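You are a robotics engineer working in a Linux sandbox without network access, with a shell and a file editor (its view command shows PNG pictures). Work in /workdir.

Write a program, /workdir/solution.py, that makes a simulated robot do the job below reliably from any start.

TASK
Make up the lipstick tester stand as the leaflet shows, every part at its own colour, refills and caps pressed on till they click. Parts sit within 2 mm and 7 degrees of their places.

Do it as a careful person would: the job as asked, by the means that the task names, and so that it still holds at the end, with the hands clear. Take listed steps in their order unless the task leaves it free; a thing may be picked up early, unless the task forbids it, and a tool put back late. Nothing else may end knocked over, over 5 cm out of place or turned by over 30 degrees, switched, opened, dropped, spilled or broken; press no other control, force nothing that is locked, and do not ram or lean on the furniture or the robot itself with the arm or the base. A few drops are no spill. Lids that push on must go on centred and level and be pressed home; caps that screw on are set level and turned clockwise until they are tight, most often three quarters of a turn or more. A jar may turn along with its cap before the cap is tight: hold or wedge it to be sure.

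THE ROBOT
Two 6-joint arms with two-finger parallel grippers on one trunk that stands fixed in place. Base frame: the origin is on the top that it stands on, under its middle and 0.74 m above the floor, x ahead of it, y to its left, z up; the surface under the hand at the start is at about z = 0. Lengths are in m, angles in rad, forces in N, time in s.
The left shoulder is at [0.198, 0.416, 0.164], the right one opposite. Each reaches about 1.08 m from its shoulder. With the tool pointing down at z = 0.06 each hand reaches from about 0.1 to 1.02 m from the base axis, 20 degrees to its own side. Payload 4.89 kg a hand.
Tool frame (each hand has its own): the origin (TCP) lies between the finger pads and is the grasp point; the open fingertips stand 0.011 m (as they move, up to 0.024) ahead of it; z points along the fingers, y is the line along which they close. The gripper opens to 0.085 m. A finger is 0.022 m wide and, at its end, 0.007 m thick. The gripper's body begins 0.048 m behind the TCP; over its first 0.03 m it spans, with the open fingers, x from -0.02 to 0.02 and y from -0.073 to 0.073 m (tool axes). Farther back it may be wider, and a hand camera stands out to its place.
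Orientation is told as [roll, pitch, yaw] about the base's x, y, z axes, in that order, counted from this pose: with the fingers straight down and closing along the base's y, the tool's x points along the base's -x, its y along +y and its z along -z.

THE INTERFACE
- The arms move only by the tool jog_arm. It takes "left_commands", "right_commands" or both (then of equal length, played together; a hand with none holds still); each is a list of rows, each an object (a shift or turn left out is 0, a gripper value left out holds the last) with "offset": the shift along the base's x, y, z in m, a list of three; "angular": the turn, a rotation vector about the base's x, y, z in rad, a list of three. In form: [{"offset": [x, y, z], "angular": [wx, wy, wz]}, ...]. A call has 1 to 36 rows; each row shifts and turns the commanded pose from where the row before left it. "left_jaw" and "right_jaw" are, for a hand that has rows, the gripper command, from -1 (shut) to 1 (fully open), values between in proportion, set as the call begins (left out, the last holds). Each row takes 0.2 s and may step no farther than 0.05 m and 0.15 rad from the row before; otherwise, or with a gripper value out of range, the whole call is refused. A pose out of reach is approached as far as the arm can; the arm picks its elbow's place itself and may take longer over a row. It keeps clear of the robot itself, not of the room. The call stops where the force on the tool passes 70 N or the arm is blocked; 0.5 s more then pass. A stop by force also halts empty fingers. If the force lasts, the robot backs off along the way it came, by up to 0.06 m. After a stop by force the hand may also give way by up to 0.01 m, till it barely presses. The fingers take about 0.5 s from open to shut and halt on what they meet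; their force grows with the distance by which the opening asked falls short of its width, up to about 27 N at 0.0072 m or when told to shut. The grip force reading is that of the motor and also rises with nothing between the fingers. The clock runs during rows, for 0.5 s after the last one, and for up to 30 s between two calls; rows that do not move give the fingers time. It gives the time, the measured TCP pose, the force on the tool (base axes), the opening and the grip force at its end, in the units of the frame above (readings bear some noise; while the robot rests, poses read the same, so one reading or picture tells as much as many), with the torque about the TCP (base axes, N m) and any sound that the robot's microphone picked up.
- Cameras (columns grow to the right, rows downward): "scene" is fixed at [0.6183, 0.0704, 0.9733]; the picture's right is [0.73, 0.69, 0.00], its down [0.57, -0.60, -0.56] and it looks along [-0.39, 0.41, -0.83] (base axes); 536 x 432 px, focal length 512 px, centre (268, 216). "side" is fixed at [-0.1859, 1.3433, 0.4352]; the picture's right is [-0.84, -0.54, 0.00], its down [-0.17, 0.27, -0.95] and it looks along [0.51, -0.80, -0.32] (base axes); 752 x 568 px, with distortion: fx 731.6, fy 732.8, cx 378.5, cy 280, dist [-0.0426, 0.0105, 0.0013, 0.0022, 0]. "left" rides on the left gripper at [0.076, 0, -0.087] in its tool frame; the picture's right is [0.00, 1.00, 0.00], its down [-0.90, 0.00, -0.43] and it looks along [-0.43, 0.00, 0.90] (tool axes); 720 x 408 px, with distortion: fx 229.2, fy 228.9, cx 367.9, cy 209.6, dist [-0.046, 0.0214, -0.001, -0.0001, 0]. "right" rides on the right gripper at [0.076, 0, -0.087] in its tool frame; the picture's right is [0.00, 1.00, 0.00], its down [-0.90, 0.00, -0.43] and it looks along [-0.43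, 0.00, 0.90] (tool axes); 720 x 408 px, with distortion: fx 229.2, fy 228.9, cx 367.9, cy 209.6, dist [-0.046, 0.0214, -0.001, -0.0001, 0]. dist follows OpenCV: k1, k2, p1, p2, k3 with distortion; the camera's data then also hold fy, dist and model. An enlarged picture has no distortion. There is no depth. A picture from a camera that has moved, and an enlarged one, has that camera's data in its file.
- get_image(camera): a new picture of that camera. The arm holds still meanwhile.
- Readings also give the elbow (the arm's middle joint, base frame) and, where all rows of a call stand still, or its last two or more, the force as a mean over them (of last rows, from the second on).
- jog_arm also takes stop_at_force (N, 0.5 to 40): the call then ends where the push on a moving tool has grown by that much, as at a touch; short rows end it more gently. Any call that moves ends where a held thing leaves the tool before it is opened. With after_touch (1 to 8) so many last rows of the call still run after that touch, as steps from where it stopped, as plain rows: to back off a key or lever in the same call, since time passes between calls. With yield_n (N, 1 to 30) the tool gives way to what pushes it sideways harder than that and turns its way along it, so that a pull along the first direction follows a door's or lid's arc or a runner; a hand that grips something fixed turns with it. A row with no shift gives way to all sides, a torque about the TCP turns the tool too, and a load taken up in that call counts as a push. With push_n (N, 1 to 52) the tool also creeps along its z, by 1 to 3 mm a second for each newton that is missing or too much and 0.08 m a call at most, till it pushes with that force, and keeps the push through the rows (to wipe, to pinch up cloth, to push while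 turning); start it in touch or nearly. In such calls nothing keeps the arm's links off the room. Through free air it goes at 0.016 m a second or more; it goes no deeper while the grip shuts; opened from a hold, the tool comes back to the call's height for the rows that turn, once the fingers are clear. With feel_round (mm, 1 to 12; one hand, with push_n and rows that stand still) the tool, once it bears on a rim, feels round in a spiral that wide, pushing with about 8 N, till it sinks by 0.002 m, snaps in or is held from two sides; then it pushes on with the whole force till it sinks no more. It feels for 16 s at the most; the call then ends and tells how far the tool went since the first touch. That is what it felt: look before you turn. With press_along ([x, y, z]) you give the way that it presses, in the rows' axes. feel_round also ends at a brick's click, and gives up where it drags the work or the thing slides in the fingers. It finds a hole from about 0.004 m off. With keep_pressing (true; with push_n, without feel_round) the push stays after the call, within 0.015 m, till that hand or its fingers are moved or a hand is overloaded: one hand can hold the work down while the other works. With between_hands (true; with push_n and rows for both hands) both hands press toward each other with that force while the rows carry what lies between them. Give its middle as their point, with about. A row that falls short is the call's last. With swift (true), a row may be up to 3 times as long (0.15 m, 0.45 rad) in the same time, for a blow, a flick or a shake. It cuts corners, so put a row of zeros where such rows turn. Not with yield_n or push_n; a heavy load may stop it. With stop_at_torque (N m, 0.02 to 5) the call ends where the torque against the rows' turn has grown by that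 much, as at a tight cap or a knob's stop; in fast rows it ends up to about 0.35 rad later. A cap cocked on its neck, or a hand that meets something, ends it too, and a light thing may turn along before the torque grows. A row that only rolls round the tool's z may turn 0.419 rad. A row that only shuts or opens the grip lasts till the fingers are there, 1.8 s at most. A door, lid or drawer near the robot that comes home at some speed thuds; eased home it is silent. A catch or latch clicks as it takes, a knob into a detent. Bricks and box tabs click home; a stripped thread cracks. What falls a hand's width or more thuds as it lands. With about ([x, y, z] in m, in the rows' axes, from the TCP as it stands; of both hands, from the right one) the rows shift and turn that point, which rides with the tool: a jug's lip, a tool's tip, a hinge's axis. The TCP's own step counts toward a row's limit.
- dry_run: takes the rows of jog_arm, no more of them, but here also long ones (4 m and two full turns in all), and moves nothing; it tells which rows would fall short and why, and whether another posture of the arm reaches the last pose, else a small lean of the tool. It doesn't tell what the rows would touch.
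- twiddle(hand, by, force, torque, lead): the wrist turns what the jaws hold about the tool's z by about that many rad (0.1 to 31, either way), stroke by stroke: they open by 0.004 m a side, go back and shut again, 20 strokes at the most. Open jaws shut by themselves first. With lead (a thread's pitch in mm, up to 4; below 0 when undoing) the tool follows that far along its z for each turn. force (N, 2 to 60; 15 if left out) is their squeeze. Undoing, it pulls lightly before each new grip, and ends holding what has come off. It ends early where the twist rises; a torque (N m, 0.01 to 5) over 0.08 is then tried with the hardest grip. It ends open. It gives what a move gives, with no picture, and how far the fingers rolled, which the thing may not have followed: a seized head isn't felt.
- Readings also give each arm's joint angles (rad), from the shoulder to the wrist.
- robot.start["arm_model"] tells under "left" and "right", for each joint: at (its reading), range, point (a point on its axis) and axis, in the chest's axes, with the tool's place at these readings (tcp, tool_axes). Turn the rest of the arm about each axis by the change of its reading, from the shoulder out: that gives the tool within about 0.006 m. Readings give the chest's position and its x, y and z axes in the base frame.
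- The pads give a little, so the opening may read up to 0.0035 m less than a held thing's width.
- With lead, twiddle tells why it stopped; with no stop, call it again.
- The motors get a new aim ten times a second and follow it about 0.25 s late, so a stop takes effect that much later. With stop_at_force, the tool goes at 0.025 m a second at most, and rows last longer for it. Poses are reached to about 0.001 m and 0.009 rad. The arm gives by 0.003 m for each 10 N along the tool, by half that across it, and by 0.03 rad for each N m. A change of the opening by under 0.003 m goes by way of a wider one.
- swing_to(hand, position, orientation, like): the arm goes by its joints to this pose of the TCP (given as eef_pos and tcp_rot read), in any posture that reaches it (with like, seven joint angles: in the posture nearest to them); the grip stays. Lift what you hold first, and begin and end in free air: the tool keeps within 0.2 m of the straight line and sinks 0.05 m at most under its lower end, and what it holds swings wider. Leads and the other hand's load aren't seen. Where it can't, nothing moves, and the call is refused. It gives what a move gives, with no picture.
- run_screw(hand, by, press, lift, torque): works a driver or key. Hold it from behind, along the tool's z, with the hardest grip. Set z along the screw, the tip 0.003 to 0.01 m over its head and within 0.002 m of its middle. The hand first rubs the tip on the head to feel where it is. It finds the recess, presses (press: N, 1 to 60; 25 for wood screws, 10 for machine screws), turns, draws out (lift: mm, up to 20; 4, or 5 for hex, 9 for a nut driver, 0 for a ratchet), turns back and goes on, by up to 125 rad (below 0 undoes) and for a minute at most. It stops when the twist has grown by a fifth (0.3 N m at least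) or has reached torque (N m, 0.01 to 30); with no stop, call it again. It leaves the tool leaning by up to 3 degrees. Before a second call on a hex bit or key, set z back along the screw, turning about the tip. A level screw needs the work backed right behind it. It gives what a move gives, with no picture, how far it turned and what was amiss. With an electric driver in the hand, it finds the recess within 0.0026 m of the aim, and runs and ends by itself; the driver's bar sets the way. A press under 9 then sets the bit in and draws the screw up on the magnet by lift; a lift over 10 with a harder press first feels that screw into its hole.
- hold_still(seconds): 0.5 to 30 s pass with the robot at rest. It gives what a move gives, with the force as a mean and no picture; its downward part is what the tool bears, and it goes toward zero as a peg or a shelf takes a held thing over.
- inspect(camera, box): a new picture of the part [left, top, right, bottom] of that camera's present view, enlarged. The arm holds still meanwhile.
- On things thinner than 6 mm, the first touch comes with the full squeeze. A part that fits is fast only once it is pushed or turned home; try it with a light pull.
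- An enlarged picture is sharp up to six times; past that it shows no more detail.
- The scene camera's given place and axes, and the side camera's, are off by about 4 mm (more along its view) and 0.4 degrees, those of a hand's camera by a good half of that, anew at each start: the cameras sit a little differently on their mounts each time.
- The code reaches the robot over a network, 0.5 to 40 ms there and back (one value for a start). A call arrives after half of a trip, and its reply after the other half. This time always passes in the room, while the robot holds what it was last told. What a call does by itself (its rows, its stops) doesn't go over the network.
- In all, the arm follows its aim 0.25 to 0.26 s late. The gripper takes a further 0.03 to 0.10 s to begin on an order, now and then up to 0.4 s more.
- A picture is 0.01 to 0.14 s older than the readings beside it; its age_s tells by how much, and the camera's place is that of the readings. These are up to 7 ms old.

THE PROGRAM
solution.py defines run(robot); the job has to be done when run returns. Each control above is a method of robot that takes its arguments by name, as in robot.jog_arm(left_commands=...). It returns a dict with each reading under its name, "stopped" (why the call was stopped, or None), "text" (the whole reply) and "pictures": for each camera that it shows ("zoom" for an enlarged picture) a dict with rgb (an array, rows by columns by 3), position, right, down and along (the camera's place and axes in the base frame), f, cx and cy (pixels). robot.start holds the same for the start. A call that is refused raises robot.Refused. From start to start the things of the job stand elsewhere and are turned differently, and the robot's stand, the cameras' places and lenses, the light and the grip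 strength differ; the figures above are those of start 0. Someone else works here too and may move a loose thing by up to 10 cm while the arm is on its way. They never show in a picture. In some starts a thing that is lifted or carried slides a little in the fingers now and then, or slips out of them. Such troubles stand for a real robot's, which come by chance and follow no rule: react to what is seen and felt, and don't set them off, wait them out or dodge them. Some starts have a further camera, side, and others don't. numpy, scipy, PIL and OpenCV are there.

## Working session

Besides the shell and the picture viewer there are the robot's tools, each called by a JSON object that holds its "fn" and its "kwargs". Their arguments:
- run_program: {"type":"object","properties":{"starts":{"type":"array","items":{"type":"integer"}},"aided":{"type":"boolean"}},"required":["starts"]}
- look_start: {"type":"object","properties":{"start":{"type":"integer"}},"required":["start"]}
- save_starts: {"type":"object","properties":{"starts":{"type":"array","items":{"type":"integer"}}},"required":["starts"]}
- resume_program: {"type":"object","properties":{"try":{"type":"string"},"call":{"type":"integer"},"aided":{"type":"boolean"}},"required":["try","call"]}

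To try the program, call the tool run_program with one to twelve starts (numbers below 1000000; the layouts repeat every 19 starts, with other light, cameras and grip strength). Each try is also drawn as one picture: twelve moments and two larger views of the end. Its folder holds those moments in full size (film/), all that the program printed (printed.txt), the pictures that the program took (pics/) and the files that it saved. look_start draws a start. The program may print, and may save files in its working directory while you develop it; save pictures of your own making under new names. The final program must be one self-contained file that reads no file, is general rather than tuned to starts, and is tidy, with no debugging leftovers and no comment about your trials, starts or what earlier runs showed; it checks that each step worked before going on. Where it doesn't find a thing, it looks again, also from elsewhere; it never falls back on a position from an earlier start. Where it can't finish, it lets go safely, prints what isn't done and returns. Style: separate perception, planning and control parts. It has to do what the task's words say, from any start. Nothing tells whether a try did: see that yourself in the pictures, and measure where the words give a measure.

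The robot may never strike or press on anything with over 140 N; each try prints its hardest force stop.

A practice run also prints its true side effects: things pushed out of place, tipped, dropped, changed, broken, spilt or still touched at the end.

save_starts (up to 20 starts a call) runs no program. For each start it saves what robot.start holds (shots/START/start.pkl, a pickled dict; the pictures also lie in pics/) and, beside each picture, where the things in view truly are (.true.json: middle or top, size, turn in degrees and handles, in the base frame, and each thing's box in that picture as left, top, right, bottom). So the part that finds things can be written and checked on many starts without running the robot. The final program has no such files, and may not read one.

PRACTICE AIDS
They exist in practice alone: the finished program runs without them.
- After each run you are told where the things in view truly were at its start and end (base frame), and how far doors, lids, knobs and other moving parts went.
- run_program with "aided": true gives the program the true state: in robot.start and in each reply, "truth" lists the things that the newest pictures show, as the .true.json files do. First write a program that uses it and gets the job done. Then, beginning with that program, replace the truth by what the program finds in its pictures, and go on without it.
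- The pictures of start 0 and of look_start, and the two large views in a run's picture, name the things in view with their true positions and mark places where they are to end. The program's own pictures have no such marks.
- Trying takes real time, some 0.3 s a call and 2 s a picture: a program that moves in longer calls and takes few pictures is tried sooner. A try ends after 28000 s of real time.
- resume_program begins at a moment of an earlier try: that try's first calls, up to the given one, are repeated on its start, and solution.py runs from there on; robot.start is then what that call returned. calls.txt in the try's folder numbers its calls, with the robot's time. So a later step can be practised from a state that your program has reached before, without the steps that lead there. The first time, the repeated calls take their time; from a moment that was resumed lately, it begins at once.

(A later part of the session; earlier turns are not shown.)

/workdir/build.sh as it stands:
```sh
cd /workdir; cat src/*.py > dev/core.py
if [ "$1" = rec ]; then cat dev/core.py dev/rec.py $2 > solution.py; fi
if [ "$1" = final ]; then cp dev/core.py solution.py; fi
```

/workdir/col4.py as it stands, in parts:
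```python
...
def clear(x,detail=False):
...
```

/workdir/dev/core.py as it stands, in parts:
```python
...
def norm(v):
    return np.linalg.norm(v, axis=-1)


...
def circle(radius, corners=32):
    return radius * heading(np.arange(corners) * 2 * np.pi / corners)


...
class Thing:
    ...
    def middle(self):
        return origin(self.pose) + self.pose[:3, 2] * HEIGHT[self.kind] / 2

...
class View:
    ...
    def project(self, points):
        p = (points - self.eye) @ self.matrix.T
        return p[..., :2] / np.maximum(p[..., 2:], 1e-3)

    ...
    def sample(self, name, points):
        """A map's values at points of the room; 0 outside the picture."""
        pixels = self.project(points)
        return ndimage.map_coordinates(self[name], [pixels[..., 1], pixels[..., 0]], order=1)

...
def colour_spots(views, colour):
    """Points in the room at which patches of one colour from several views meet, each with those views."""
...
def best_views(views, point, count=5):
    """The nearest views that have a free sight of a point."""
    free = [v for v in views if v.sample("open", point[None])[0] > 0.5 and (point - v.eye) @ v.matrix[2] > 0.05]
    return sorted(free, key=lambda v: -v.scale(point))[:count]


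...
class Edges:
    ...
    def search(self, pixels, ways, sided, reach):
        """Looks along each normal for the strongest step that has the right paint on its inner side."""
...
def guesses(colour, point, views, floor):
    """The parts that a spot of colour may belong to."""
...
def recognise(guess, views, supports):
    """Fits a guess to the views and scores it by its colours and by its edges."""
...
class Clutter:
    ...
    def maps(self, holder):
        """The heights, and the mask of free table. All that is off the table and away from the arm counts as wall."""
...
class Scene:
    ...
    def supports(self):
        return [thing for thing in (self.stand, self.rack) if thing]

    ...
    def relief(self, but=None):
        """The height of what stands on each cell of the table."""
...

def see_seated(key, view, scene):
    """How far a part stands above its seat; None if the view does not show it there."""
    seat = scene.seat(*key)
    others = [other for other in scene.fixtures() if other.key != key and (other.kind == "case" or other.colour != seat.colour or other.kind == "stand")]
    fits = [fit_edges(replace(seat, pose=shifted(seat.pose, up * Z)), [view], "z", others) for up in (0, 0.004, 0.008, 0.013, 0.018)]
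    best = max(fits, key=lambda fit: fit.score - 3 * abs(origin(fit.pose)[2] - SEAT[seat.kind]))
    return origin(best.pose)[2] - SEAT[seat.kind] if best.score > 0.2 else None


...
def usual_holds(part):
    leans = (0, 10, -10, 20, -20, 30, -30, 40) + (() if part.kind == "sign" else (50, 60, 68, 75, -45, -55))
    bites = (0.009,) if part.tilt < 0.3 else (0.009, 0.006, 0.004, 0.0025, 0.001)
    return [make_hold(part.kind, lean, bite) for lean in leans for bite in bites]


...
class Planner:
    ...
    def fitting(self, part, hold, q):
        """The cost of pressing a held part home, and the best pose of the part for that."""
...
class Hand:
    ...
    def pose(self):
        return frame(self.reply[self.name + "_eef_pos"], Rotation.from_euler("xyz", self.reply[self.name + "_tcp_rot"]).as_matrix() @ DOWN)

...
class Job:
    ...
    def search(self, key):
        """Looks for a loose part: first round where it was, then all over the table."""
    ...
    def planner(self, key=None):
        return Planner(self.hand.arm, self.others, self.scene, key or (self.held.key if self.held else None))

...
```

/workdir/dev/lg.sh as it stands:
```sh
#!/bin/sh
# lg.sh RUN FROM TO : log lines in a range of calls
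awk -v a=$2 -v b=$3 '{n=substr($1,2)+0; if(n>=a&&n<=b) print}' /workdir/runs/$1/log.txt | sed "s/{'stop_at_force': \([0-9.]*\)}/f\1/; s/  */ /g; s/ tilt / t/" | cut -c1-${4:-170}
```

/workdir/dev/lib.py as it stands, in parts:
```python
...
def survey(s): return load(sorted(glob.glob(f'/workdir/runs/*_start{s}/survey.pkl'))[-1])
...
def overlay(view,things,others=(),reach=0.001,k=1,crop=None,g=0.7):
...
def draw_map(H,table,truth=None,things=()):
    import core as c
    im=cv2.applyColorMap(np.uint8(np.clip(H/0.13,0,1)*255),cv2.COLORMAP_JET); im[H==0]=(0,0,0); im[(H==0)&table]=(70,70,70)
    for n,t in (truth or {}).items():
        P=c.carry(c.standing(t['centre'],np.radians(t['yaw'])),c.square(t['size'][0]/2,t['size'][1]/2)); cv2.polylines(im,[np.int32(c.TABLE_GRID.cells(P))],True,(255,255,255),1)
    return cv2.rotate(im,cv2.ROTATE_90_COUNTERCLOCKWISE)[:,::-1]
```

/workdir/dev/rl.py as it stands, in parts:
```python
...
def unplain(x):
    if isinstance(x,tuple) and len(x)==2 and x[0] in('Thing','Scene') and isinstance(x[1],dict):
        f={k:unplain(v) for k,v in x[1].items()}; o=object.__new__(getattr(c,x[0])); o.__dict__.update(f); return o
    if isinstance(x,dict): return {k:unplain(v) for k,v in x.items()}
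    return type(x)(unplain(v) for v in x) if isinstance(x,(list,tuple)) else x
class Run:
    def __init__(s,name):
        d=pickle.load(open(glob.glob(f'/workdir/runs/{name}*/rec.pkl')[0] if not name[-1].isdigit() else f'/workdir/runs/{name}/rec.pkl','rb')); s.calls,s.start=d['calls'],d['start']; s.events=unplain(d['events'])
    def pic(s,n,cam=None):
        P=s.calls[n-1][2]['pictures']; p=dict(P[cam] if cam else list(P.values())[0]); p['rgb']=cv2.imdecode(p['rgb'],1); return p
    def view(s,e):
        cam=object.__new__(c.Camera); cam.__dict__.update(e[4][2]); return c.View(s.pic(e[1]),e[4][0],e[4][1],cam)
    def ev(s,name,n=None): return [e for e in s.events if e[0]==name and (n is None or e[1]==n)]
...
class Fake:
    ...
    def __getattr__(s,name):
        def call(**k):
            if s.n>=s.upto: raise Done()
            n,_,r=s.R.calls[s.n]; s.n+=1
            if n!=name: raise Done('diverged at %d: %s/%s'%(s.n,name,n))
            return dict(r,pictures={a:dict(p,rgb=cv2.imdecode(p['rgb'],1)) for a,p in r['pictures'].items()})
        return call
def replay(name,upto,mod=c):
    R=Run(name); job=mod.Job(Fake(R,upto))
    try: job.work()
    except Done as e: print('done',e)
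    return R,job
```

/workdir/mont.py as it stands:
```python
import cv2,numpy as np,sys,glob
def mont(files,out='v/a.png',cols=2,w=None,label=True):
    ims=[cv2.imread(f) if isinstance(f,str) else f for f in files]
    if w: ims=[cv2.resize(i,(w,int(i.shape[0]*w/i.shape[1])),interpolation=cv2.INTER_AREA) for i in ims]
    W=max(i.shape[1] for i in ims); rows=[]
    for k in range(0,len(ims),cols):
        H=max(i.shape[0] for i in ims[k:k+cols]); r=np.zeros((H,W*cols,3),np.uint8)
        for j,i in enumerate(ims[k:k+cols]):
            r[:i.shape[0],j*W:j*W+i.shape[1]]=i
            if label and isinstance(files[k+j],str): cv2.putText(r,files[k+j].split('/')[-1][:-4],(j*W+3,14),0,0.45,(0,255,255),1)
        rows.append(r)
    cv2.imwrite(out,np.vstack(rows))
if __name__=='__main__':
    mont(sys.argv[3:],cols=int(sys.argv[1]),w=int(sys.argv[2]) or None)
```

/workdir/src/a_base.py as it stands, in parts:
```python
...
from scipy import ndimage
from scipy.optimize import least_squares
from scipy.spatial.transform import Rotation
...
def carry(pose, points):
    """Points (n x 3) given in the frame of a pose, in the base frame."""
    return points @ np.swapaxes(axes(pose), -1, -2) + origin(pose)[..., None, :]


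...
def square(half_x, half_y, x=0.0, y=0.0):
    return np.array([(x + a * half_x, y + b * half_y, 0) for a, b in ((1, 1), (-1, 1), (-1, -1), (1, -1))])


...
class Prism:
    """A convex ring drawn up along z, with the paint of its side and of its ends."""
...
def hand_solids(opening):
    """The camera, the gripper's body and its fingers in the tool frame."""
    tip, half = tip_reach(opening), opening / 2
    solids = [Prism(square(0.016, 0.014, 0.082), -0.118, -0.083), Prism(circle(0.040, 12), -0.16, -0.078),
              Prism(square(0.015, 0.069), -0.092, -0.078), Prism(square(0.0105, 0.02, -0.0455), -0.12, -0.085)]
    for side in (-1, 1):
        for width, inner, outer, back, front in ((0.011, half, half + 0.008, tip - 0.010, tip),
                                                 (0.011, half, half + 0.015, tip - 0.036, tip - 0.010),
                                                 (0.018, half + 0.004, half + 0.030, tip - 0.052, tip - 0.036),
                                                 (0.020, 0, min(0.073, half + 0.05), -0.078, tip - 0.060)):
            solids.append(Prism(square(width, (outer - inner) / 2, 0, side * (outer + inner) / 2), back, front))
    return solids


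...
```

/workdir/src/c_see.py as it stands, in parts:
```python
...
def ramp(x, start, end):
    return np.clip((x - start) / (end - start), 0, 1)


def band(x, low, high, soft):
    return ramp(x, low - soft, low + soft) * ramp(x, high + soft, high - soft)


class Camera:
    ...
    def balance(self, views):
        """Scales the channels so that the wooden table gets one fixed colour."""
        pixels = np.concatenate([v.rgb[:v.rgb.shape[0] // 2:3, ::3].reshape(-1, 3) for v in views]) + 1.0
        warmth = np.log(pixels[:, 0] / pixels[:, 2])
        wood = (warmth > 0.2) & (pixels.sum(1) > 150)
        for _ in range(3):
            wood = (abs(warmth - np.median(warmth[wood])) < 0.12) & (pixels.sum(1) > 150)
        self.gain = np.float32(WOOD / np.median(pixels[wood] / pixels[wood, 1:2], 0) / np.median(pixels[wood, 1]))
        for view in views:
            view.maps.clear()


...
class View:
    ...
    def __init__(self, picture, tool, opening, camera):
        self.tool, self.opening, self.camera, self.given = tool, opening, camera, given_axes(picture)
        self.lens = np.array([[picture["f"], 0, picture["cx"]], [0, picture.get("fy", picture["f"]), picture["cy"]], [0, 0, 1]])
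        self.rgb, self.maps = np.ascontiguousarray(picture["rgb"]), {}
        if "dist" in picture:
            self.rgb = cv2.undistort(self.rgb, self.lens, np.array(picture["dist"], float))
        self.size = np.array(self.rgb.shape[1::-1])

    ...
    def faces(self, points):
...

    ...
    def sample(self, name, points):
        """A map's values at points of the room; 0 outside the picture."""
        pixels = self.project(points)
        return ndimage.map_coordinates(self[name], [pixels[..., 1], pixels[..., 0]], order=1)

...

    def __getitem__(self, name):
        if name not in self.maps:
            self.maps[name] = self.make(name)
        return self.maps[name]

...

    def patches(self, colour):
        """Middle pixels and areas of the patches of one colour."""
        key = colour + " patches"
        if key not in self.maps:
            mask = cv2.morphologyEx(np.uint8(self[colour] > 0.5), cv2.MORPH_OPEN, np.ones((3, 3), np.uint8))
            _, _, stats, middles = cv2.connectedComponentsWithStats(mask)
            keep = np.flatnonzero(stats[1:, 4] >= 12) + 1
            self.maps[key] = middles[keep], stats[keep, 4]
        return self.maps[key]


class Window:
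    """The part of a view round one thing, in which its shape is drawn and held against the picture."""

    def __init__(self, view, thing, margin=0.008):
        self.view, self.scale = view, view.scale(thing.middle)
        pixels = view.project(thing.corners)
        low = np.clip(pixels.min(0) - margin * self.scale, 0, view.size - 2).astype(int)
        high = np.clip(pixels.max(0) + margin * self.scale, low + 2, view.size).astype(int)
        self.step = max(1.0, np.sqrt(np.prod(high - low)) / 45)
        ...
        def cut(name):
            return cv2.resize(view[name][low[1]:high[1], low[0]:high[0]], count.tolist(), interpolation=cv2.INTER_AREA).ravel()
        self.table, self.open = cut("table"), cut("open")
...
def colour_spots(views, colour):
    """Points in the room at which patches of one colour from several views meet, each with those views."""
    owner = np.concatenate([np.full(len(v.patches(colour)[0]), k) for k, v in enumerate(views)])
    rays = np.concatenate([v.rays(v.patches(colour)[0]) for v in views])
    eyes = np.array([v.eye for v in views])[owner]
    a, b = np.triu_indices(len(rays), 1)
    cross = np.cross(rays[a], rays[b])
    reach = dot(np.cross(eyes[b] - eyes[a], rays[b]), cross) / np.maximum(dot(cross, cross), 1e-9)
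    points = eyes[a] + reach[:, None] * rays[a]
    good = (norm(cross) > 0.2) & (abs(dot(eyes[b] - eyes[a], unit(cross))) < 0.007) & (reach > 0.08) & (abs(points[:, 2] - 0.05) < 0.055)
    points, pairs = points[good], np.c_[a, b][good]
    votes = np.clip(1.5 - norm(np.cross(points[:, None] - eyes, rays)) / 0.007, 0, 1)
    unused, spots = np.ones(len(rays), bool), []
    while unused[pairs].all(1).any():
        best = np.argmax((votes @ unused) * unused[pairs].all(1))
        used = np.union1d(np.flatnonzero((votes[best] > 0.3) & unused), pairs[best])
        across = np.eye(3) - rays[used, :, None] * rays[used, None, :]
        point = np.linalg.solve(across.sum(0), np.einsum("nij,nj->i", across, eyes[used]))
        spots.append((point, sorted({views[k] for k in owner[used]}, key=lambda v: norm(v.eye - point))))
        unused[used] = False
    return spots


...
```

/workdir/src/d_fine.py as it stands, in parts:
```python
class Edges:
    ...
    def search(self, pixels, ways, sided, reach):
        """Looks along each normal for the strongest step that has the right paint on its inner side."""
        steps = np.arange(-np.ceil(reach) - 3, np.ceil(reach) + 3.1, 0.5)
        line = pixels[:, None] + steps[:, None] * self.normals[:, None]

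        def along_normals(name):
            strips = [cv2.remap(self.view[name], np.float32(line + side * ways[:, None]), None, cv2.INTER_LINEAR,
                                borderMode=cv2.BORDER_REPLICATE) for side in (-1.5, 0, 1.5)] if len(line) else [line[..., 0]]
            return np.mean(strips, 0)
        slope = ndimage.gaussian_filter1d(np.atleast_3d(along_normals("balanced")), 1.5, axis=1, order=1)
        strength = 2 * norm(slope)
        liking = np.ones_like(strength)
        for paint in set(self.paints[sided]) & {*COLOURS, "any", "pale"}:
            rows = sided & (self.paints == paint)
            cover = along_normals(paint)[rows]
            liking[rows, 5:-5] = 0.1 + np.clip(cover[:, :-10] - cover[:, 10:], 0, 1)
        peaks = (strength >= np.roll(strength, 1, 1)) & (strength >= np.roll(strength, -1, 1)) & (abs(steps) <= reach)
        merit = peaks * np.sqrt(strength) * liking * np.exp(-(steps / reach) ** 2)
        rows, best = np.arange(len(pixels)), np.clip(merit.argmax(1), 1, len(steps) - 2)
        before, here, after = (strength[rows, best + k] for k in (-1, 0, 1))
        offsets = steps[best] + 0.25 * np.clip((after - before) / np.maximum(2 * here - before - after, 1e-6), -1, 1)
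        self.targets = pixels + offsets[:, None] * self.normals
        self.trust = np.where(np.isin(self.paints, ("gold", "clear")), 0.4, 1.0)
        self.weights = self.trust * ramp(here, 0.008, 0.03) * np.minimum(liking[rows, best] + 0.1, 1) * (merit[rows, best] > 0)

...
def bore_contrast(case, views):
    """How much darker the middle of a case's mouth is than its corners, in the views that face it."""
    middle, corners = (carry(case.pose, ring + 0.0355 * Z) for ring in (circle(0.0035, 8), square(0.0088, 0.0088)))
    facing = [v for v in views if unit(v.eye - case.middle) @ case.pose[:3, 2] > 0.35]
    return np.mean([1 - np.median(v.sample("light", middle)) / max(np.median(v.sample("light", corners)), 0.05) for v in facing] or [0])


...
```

View /workdir/v/a.png

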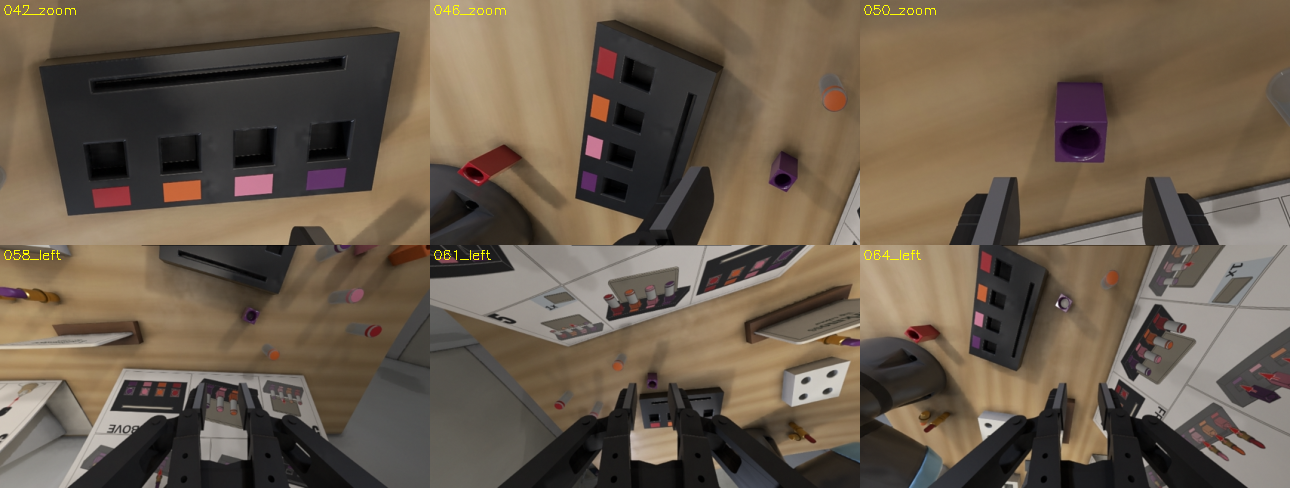

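```bash
cd /workdir/dev && sed -i 's/    except Done as e: print(.done.,e)/    except (Done,mod.Trouble) as e: print("done",e)/' rl.py && OMP_NUM_THREADS=1 python - <<'E'
from rl import *
import resource
from lib import draw_map
R,job=replay('012_start8',32)
print('rss',resource.getrusage(0).ru_maxrss/1e3)
sc=job.scene; e=[e for e in R.events if e[0]=='see_seated' and e[1]<=261][-1]; s2=e[2][2]
sc.loose,sc.seated=s2.loose,s2.seated
key=('cap','red'); P=job.planner(key); part=sc.loose[key]; q=job.hand.q
picks=P.picks(part,c.usual_holds(part),q); print(len(picks),[round(p[0],1) for p in picks])
print([P.fitting(part,h.pose,q)[0] for _,_,h in picks])
print({k:p.middle.round(3) for k,p in sc.loose.items()})
cv2.imwrite('/workdir/v/a.png',draw_map(np.minimum(sc.relief(),.13),sc.table))
E
```

```text
done the arm did not get where it was sent
rss 474.112
11 [np.float64(0.4), np.float64(0.6), np.float64(0.7), np.float64(0.7), np.float64(0.9), np.float64(1.3), np.float64(1.4), np.float64(1.6), np.float64(1.6), np.float64(2.4), np.float64(9.7)]
[np.float64(0.41251278154696297), np.float64(0.6262632924266606), np.float64(0.7454573407340541), np.float64(0.7944268850581283), np.float64(1.034286129715405), np.float64(1.2797887647350714), np.float64(1.4620036671803402), np.float64(1.3163847156062674), np.float64(1.6419425207680745), np.float64(1.605767957539845), np.float64(2.38524372424426)]
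{('sign', ''): array([0.36 , 0.332, 0.055]), ('refill', 'purple'): array([0.345, 0.525, 0.06 ]), ('cap', 'purple'): array([0.376, 0.71 , 0.024]), ('cap', 'orange'): array([0.303, 0.859, 0.024]), ('cap', 'pink'): array([0.364, 0.766, 0.024]), ('cap', 'red'): array([0.299, 0.817, 0.024])}
```

View /workdir/v/a.png

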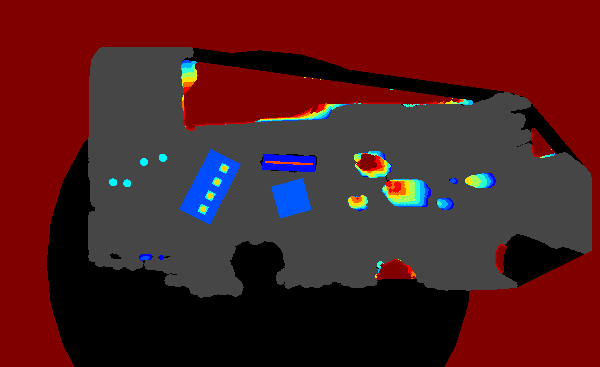

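```bash
cd /workdir && dev/lg.sh 012_start8 255 275 200; dev/lg.sh 012_start10 52 80 150; dev/lg.sh 012_start4 222 260 150
```

```text
#255 514s see_held purple refill s0.77 d(0.0 -0.1 -0.0) a(0.0 0.0 0.0) err (-0.2 0.5 -0.1) t0/0
#255 514s see_stand stand s0.95 d(-0.1 0.1 0.0) a(0.0 0.0 0.1) err (0.1 0.2 0.0) t0/0
#255 514s press_home 
#257 522s jog f5 (347.7 524.5 78.0) F (-0.6 -0.5 -0.3) w15.9 snap STOP 25 touch 
#257 522s let_go 
#261 526s see_stand stand s0.90 d(-0.1 0.1 0.0) a(0.0 0.0 -0.0) err (-0.0 0.4 0.0) t0/0
#261 526s see_seated ('refill', 'purple') 0.1
#261 526s take [('cap', 'red')]
#261 526s transfer cinf
#261 526s TROUBLE there is no way to take the part
#262 528s search [('cap', 'red')]
#270 548s take [('cap', 'red')]
#270 548s transfer cinf
#270 548s TROUBLE there is no way to take the part
#271 550s search [('cap', 'red')]
#53 122s jog f5 (217.7 603.8 56.2) F (-0.3 -0.1 -0.1) w22.1 STOP 19 touch 
#53 122s let_go 
#57 126s see_stand stand s0.89 d(-0.2 -0.3 0.0) a(0.0 0.0 -0.1) err (-0.1 0.1 0.0) t0/0
#57 126s see_seated ('case', 'purple') 4.7
#57 126s TROUBLE the part is not home
#58 128s search [('case', 'purple')]
#66 147s take [('case', 'purple')]
#66 147s transfer c0.6 lean 10 doubt 0.0 direct True
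#69 155s see_loose purple case s0.39 d(-1.9 0.2 0.0) a(0.0 0.0 -1.9) err (-3.0 -0.8 14.0) t0/0
#71 159s jog f4 (211.1 600.9 77.4) F (0.1 -0.2 0.4) w40.1 
#72 161s jog f4 (210.0 599.7 69.5) F (0.3 -0.7 -0.5) w40.1 
#75 164s see_held purple case s0.87 d(2.8 1.2 -13.9) a(0.1 -0.2 0.0) err (0.1 0.1 -0.1) t0/1
#75 164s fit 
#77 167s see_held purple case s0.68 d(0.1 0.0 0.0) a(0.0 0.0 0.0) err (0.4 0.2 0.1) t0/1
#77 167s see_stand stand s0.93 d(-0.0 0.7 0.0) a(0.0 0.0 0.0) err (-0.3 0.4 0.0) t0/0
#80 171s see_held purple case s0.73 d(-0.1 -0.0 -0.0) a(0.0 0.0 0.0) err (-0.1 0.0 -0.3) t0/1
#80 171s see_stand stand s0.84 d(0.6 -0.2 0.0) a(0.0 0.0 -0.1) err (0.3 0.2 0.0) t0/0
#80 171s press_home 
#223 443s see_held orange refill s0.82 d(-0.1 -0.2 0.0) a(0.0 0.0 0.0) err (-0.2 -0.1 1.4) t0/1
#223 443s see_stand stand s0.94 d(0.0 0.1 0.0) a(0.0 0.0 -0.0) err (-0.0 -0.1 0.0) t0/0
#226 447s see_held orange refill s0.80 d(0.0 0.1 0.0) a(0.0 0.0 0.0) err (-0.3 0.1 1.5) t0/1
#226 447s see_stand stand s0.95 d(-0.2 -0.1 0.0) a(0.0 0.0 0.0) err (-0.2 -0.2 0.0) t0/0
#226 447s press_home 
#228 454s jog f5 (290.1 606.0 79.6) F (0.0 0.0 0.6) w16.0 snap STOP 25 touch 
#228 454s let_go 
#232 458s see_stand stand s0.91 d(0.1 -0.0 0.0) a(0.0 0.0 -0.1) err (-0.1 -0.2 0.0) t0/0
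#232 458s see_seated ('refill', 'orange') 8.4
#232 458s TROUBLE the part is not home
#233 460s search [('refill', 'orange')]
#241 479s take [('refill', 'orange')]
#241 479s transfer c1.5 lean 10 doubt 0.0 direct True
#244 485s see_loose orange refill s0.91 d(-1.6 0.8 -0.2) a(-2.0 -0.6 0.1) err (-0.6 -0.0 -1.4) t1/0
#246 489s jog f4 (276.2 605.9 82.9) F (0.7 0.3 -0.2) w34.3 
#247 491s jog f4 (277.2 606.0 75.9) F (-0.2 0.4 0.5) w34.3 
#250 494s see_held orange refill s0.60 d(-0.5 0.0 -0.7) a(0.5 -1.7 -0.0) err (-1.4 -0.5 -2.3) t0/0
#250 494s fit 
#252 501s see_held orange refill s0.66 d(-0.1 -0.2 0.0) a(0.0 0.0 0.0) err (0.7 0.1 -2.8) t0/0
#252 501s see_stand stand s0.95 d(-0.2 0.3 0.0) a(0.0 0.0 -0.1) err (-0.2 -0.1 0.0) t0/0
#255 504s see_held orange refill s0.63 d(-0.0 -0.0 0.0) a(0.0 0.0 0.0) err (0.5 0.7 -2.3) t0/0
#255 504s see_stand stand s0.96 d(-0.2 0.2 0.0) a(0.0 0.0 -0.0) err (-0.4 0.1 0.0) t0/0
#255 504s press_home 
#257 510s jog f5 (281.9 607.8 88.9) F (0.5 -0.9 1.3) w15.6 STOP 16 touch 
#258 512s jog f7 (282.0 607.9 88.9) F (0.4 -0.8 2.2) w15.6 STOP 5 touch 
#259 513s jog f9 (281.8 607.9 88.9) F (0.1 -1.8 1.0) w15.6 STOP 5 touch 
#260 515s jog f11 (282.0 607.8 88.9) F (0.5 0.0 0.9) w15.6 STOP 5 touch 
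```

```bash
cd /workdir && for s in 8 ; do grep first_survey runs/012_start$s/log.txt | tr ';' '\n' | sed 's/ tilt / t/'; done; for s in 3 4 6 7 10 11; do grep first_survey runs/012_start$s/log.txt | python -c "
import sys,re,numpy as np
l=sys.stdin.read(); it=l.split('|')[1].split(';'); print($s,len(it),[x.strip() for x in it if np.linalg.norm(np.array(re.search(r'err \((.*?)\)',x)[1].split(),float))>2.5 or float(re.search(r'(\d\.\d\d) err',x)[1])<0.45])"; done
```

```text
#41 67s   first_survey cam (0.9 -1.7 3.8) (-2.6 -0.9 3.5) | sign 0.63 err (0.2 2.5 0.0) t0/0
 pink refill 0.41 err (-0.5 1.2 0.9) t3/0
 purple refill 0.47 err (-0.2 1.2 0.7) t2/0
 purple case 0.51 err (-0.4 0.7 0.0) t0/0
 purple cap 0.56 err (-0.1 1.5 0.0) t0/0
 orange cap 0.58 err (-0.3 1.7 0.0) t0/0
 pink cap 0.65 err (-0.4 1.3 0.0) t0/0
 red refill 0.60 err (0.9 0.4 0.5) t0/0
 pink case 0.63 err (0.2 0.8 0.0) t0/0
 red case 0.65 err (-0.8 2.1 0.0) t0/0
 orange refill 0.67 err (1.5 0.3 0.8) t98/96
 orange case 0.72 err (0.1 0.7 0.0) t0/0
3 13 []
4 13 []
6 13 []
7 13 []
10 13 ['pink refill 0.42 err (-1.4 0.4 0.9) tilt 4/0']
11 13 ['purple refill 0.43 err (-1.4 1.3 0.6) tilt 1/0']
```

```bash
cd /workdir/dev && OMP_NUM_THREADS=1 python - <<'E'
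from rl import *
R,job=replay('012_start8',32)
sc=job.scene; print([p.name for p in sc.loose.values()])
V=sc.views; T=np.array([0.299,0.817,0.046])
for col in c.COLOURS:
    for p,seen in c.colour_spots(V,col):
        if np.linalg.norm(p-T)<0.03:
            nearest=c.best_views(V,p,4)
            print(col,p.round(3),len(seen),{n:round(float(sum(v.sample(n,p+c.circle(0.002,6)).sum() for v in nearest)),1) for n in c.COLOURS})
            for g in c.guesses(col,p,seen[:5],0.): r=c.recognise(g,seen[:5],sc.supports()); print('  ',g.kind,round(r.score,2),r.middle.round(3))
ims=[]
for v in c.best_views(V,T,6):
    x,y=v.project(T).astype(int); im=v.rgb[max(0,y-30):y+30,max(0,x-30):x+30,::-1]; ims.append(cv2.resize(im,(180,180),interpolation=cv2.INTER_CUBIC))
    print([round(float(t[y,x]),2) for t in v['tones']])
mont(ims,'/workdir/v/a.png',6)
E
```

```text
done the arm did not get where it was sent
['sign', 'orange case', 'pink refill', 'purple refill', 'purple case', 'purple cap', 'orange cap', 'red cap', 'red refill', 'pink case', 'pink cap', 'red case', 'orange refill']
red [0.299 0.818 0.05 ] 5 {'red': 24.0, 'orange': 0.0, 'pink': 0.6, 'purple': 0.0}
   cap 0.58 [0.299 0.818 0.024]
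[2.61, 0.46, 0.49]
[-1.37, 0.29, 0.6]
[1.95, 0.33, 0.59]
[0.7, 0.31, 0.59]
```

View /workdir/v/a.png

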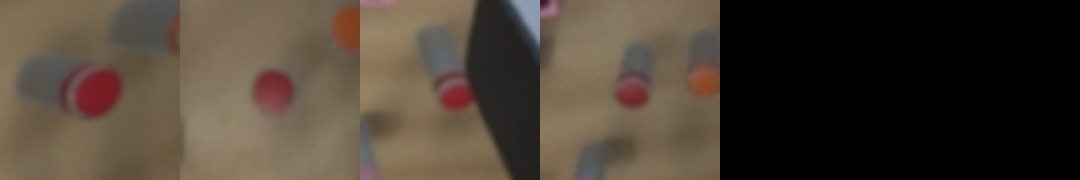

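```bash
cd /workdir/dev && python - <<'E'
s=open('rl.py').read()
s=s.replace("""s.calls,s.start=d['calls'],d['start']; s.events=unplain(d['events'])""","""s.calls,s.start=d['calls'],d['start']; s.events=unplain(d['events'])
        F=sorted(glob.glob(f'/workdir/runs/{name}/pics/*.png')); F=[f for f in F if not f.split('/')[-1].startswith('000')]
        P=[p for _,_,r in s.calls for p in r['pictures'].values()]
        if len(F)==len(P):
            for f,p in zip(F,P): p['file']=f""")
s=s.replace("p['rgb']=cv2.imdecode(p['rgb'],1); return p","p['rgb']=decode(p); return p").replace("rgb=cv2.imdecode(p['rgb'],1))","rgb=decode(p))")
s=s.replace("class Run:","def decode(p): return cv2.imread(p['file'])[...,::-1].copy() if 'file' in p else cv2.imdecode(p['rgb'],1)\nclass Run:")
open('rl.py','w').write(s)
E
OMP_NUM_THREADS=1 python - <<'E'
from rl import *
R,job=replay('012_start8',32)
sc=job.scene; print([p.name for p in sc.loose.values()], 'file' in R.calls[2][2]['pictures'].get('left',{}))
V=sc.views; T=np.array([0.299,0.817,0.046])
for col in c.COLOURS:
    for p,seen in c.colour_spots(V,col):
        if np.linalg.norm(p-T)<0.06:
            nearest=c.best_views(V,p,4)
            print(col,p.round(3),len(seen),{n:round(float(sum(v.sample(n,p+c.circle(0.002,6)).sum() for v in nearest)),1) for n in c.COLOURS})
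            for g in c.guesses(col,p,seen[:5],0.): r=c.recognise(g,seen[:5],sc.supports()); print('  ',g.kind,round(r.score,2),r.middle.round(3))
E
```

```text
done 
['sign', 'orange case', 'pink refill', 'purple refill', 'purple case', 'purple cap', 'orange cap', 'pink cap', 'red refill', 'pink case', 'red case', 'orange refill'] True
red [0.299 0.818 0.05 ] 5 {'red': 24.0, 'orange': 0.0, 'pink': 0.7, 'purple': 0.0}
   cap 0.58 [0.299 0.818 0.024]
orange [0.302 0.86  0.049] 4 {'red': 0.0, 'orange': 18.0, 'pink': 0.0, 'purple': 0.0}
   cap 0.58 [0.303 0.861 0.024]
pink [0.292 0.818 0.044] 2 {'red': 7.0, 'orange': 0.0, 'pink': 8.9, 'purple': 0.0}
   cap 0.59 [0.3   0.819 0.024]
```

```bash
cd /workdir && cat > dev/ed.py <<'E'
import re
def sub(f,a,b):
    f='/workdir/src/'+f; s=open(f).read(); assert s.count(a)==1,(f,s.count(a),a); open(f,'w').write(s.replace(a,b))
def block(f,start,end,new):
    """Replaces from the text `start` up to (not including) the text `end` (None: end of file)."""
    f='/workdir/src/'+f; s=open(f).read(); assert s.count(start)==1,(f,s.count(start),start); i=s.index(start); j=len(s) if end is None else s.index(end,i+1)
    open(f,'w').write(s[:i]+new+s[j:])
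E
cd dev && python - <<'E'
from ed import *
sub('a_base.py','from scipy.optimize import least_squares','from scipy.optimize import linear_sum_assignment')
sub('a_base.py','''Prism(square(0.015, 0.069), -0.092, -0.078), Prism(square(0.0105, 0.02, -0.0455), -0.12, -0.085)]''',
 '''Prism(square(0.015, 0.069), -0.092, -0.078), Prism(square(0.0105, 0.02, -0.0455), -0.12, -0.085),
              Prism(square(0.02, 0.02), -0.078, -0.06)]''')
sub('a_base.py','(0.020, 0, min(0.073','(0.020, 0.004, min(0.073')
# ---- View: maps as bytes
sub('c_see.py','''        return ndimage.map_coordinates(self[name], [pixels[..., 1], pixels[..., 0]], order=1)''',
'''        return ndimage.map_coordinates(self.bytes(name), [pixels[..., 1], pixels[..., 0]], np.float32, order=1) / 255''')
block('c_see.py','    def __getitem__(self, name):','    def patches(self, colour):','''    def balanced(self):
        return cv2.GaussianBlur(np.float32(self.rgb), (0, 0), 0.6) * self.camera.gain

    def bytes(self, name):
        if not self.maps:
            self.maps = {name: np.uint8(255 * np.clip(values, 0, 1) + 0.5) for name, values in self.make_maps()}
        return self.maps[name]

    def __getitem__(self, name):
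        return self.bytes(name) * np.float32(1 / 255)

    def make_maps(self):
        """For each pixel: how clear of the hand it is, how light, and how like each paint."""
        mask = np.ones(self.rgb.shape[:2], np.float32)
        for solid in hand_solids(self.opening):
            corners = carry(self.tool, solid.points)
            if self.faces(corners):
                cv2.fillConvexPoly(mask, cv2.convexHull(np.int32(self.project(corners))), 0)
        r, g, b = cv2.split(self.balanced())
        total = r + g + b + 0.1
        hue, strength, light = np.degrees(np.arctan2(b - g, r - g)), np.hypot(b - g, r - g) / total, total / 3
        colours = {
            "red": band(hue, -14, 7, 2) * ramp(strength, 0.17, 0.26),
            "orange": band(hue, -38, -15, 2) * ramp(strength, 0.16, 0.22),
            "pink": band(hue, -2, 26, 3) * band(strength - 0.1 * ramp(hue, 6, 10) * ramp(strength, 0.2, 0.3), 0.09, 0.27, 0.025),
            "purple": band(hue, 27, 80, 3) * ramp(strength, 0.06, 0.11)}
        yield from colours.items()
        yield "any", np.max(list(colours.values()), 0)
        yield "open", mask
        yield "light", light / 2
        yield "gold", band(hue, -75, -40, 2) * ramp(strength, 0.15, 0.19)
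        yield "table", band(hue, -68, -42, 3) * band(strength, 0.075, 0.15, 0.012) * ramp(light, 0.25, 0.35)
        yield "grey", ramp(strength, 0.085, 0.06)
        yield "pale", ramp(strength, 0.08, 0.06) * ramp(light, 0.5, 0.7)
        yield "brown", band(hue, -44, -12, 3) * band(strength, 0.055, 0.18, 0.015) * ramp(light, 0.75, 0.6)

''')
block('c_see.py','        key = colour + " patches"','class Window:','''        if colour not in self.found:
            mask = cv2.morphologyEx(np.uint8(self[colour] > 0.5), cv2.MORPH_OPEN, np.ones((3, 3), np.uint8))
            _, _, stats, middles = cv2.connectedComponentsWithStats(mask)
            self.found[colour] = middles[1:][stats[1:, 4] >= 12]
        return self.found[colour]


''')
s=open('/workdir/src/c_see.py').read()
s=s.replace('.patches(colour)[0]','.patches(colour)').replace('"""Middle pixels and areas of the patches of one colour."""','"""The middle pixels of the patches of one colour."""')
s=s.replace('self.rgb, self.maps = np.ascontiguousarray(picture["rgb"]), {}','self.rgb, self.maps, self.found = np.ascontiguousarray(picture["rgb"]), {}, {}')
s=s.replace('''return cv2.resize(view[name][low[1]:high[1], low[0]:high[0]], count.tolist(), interpolation=cv2.INTER_AREA).ravel()''',
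 '''part = np.float32(view.bytes(name)[low[1]:high[1], low[0]:high[0]]) / 255
            return cv2.resize(part, count.tolist(), interpolation=cv2.INTER_AREA).ravel()''')
s=s.replace('''        for view in views:
            view.maps.clear()
''','')
open('/workdir/src/c_see.py','w').write(s)
sub('d_fine.py','''        def along_normals(name):
            strips = [cv2.remap(self.view[name], np.float32''','''        def along_normals(image):
            strips = [cv2.remap(image, np.float32''')
sub('d_fine.py','along_normals("balanced")','along_normals(self.view.balanced())')
sub('d_fine.py','along_normals(paint)[rows]','along_normals(self.view[paint])[rows]')
sub('d_fine.py','max(np.median(v.sample("light", corners)), 0.05)','max(np.median(v.sample("light", corners)), 0.025)')
E
cd .. && sh build.sh && cd dev && cat p1.py && python - <<'E'
from rl import *
# bore geometry and lying refill tilts
import pickle,glob
from lib import survey
for s in (0,6,8,10,12,18):
    D=survey(s); print(s,[(n,t['tilt'],t['centre'][2]) for n,t in D['truth'].items() if 'refill' in n and t['tilt']>3])
ims=[]
for n,k in (('012_start6',46),('012_start6',71),('012_start11',46),('012_start7',173),('012_start7',193),('011_start2',108)):
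    R=Run(n); e=R.ev('see_held',k)[0]; v=R.view(e); p=e[2][0]
    im=overlay(v,[p],k=2); 
    for r in (0.0077,0.0095):
        for q in v.project(c.carry(p.pose,c.circle(r,16)+0.036*c.Z)): cv2.circle(im,tuple(np.int32((q+.5)*2)),1,(255,255,0),-1)
    x,y=(v.project(p.middle+0.008*p.pose[:3,2])*2).astype(int); ims.append(im[max(0,y-200):y+200,x-200:x+200])
mont(ims,'/workdir/v/a.png',3)
E
```

```text
from lib import *
from core import *
import time
for s in map(int,sys.argv[1:]):
    t0=time.time(); D,cam,V,stand,cols,parts,sign=perceive(s); T=D['truth']
    bias=stand.middle-T['black tester stand']['centre']
    false=[]; got={}
    for p in parts+[sign]:
        t=T[tname(p)]; e=(p.middle-t['centre']-bias)*1000
        if norm(e)<8 and abs(np.degrees(p.tilt)-t['tilt'])<15: got[p.name]=(p.score,norm(e),p,t)
        else: false.append('%s %.2f %s t%.0f'%(p.name,p.score,p.middle.round(2),np.degrees(p.tilt)))
    miss=[n for n in [f'{c} {k}' for c in COLOURS for k in('case','cap','refill')]+['sign'] if n not in got]
    ks=lambda k:[v for n,v in got.items() if n.endswith(k)] or [(0,0)]
    print(s,'%.0fs'%(time.time()-t0),' '.join('%s %.2f/%.1f'%(k,min(v[0] for v in ks(k)),max(v[1] for v in ks(k))) for k in('case','cap','refill','sign')),
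      'bore %.2f'%min(bore_contrast(v[2],best_views(V,v[2].middle)) for v in ks('case')),'yaw',max(abs(round(np.degrees(wrap(bearing(v[2].pose[:3,0])-np.radians(v[3]['yaw']),np.pi/2)))) for v in ks('case')),[(round(np.degrees(v[2].tilt)),v[3]['tilt']) for v in ks('refill') if v[2].tilt>.06 or v[3]['tilt']],'MISS' if miss else '',miss or '',false,flush=True)
0 [('orange lipstick refill', 98, 0.009)]
6 [('orange lipstick refill', 97, 0.01)]
8 [('orange lipstick refill', 96, 0.009)]
10 [('orange lipstick refill', 98, 0.009)]
12 [('purple lipstick refill', 68, 0.018)]
18 [('orange lipstick refill', 97, 0.009)]
```

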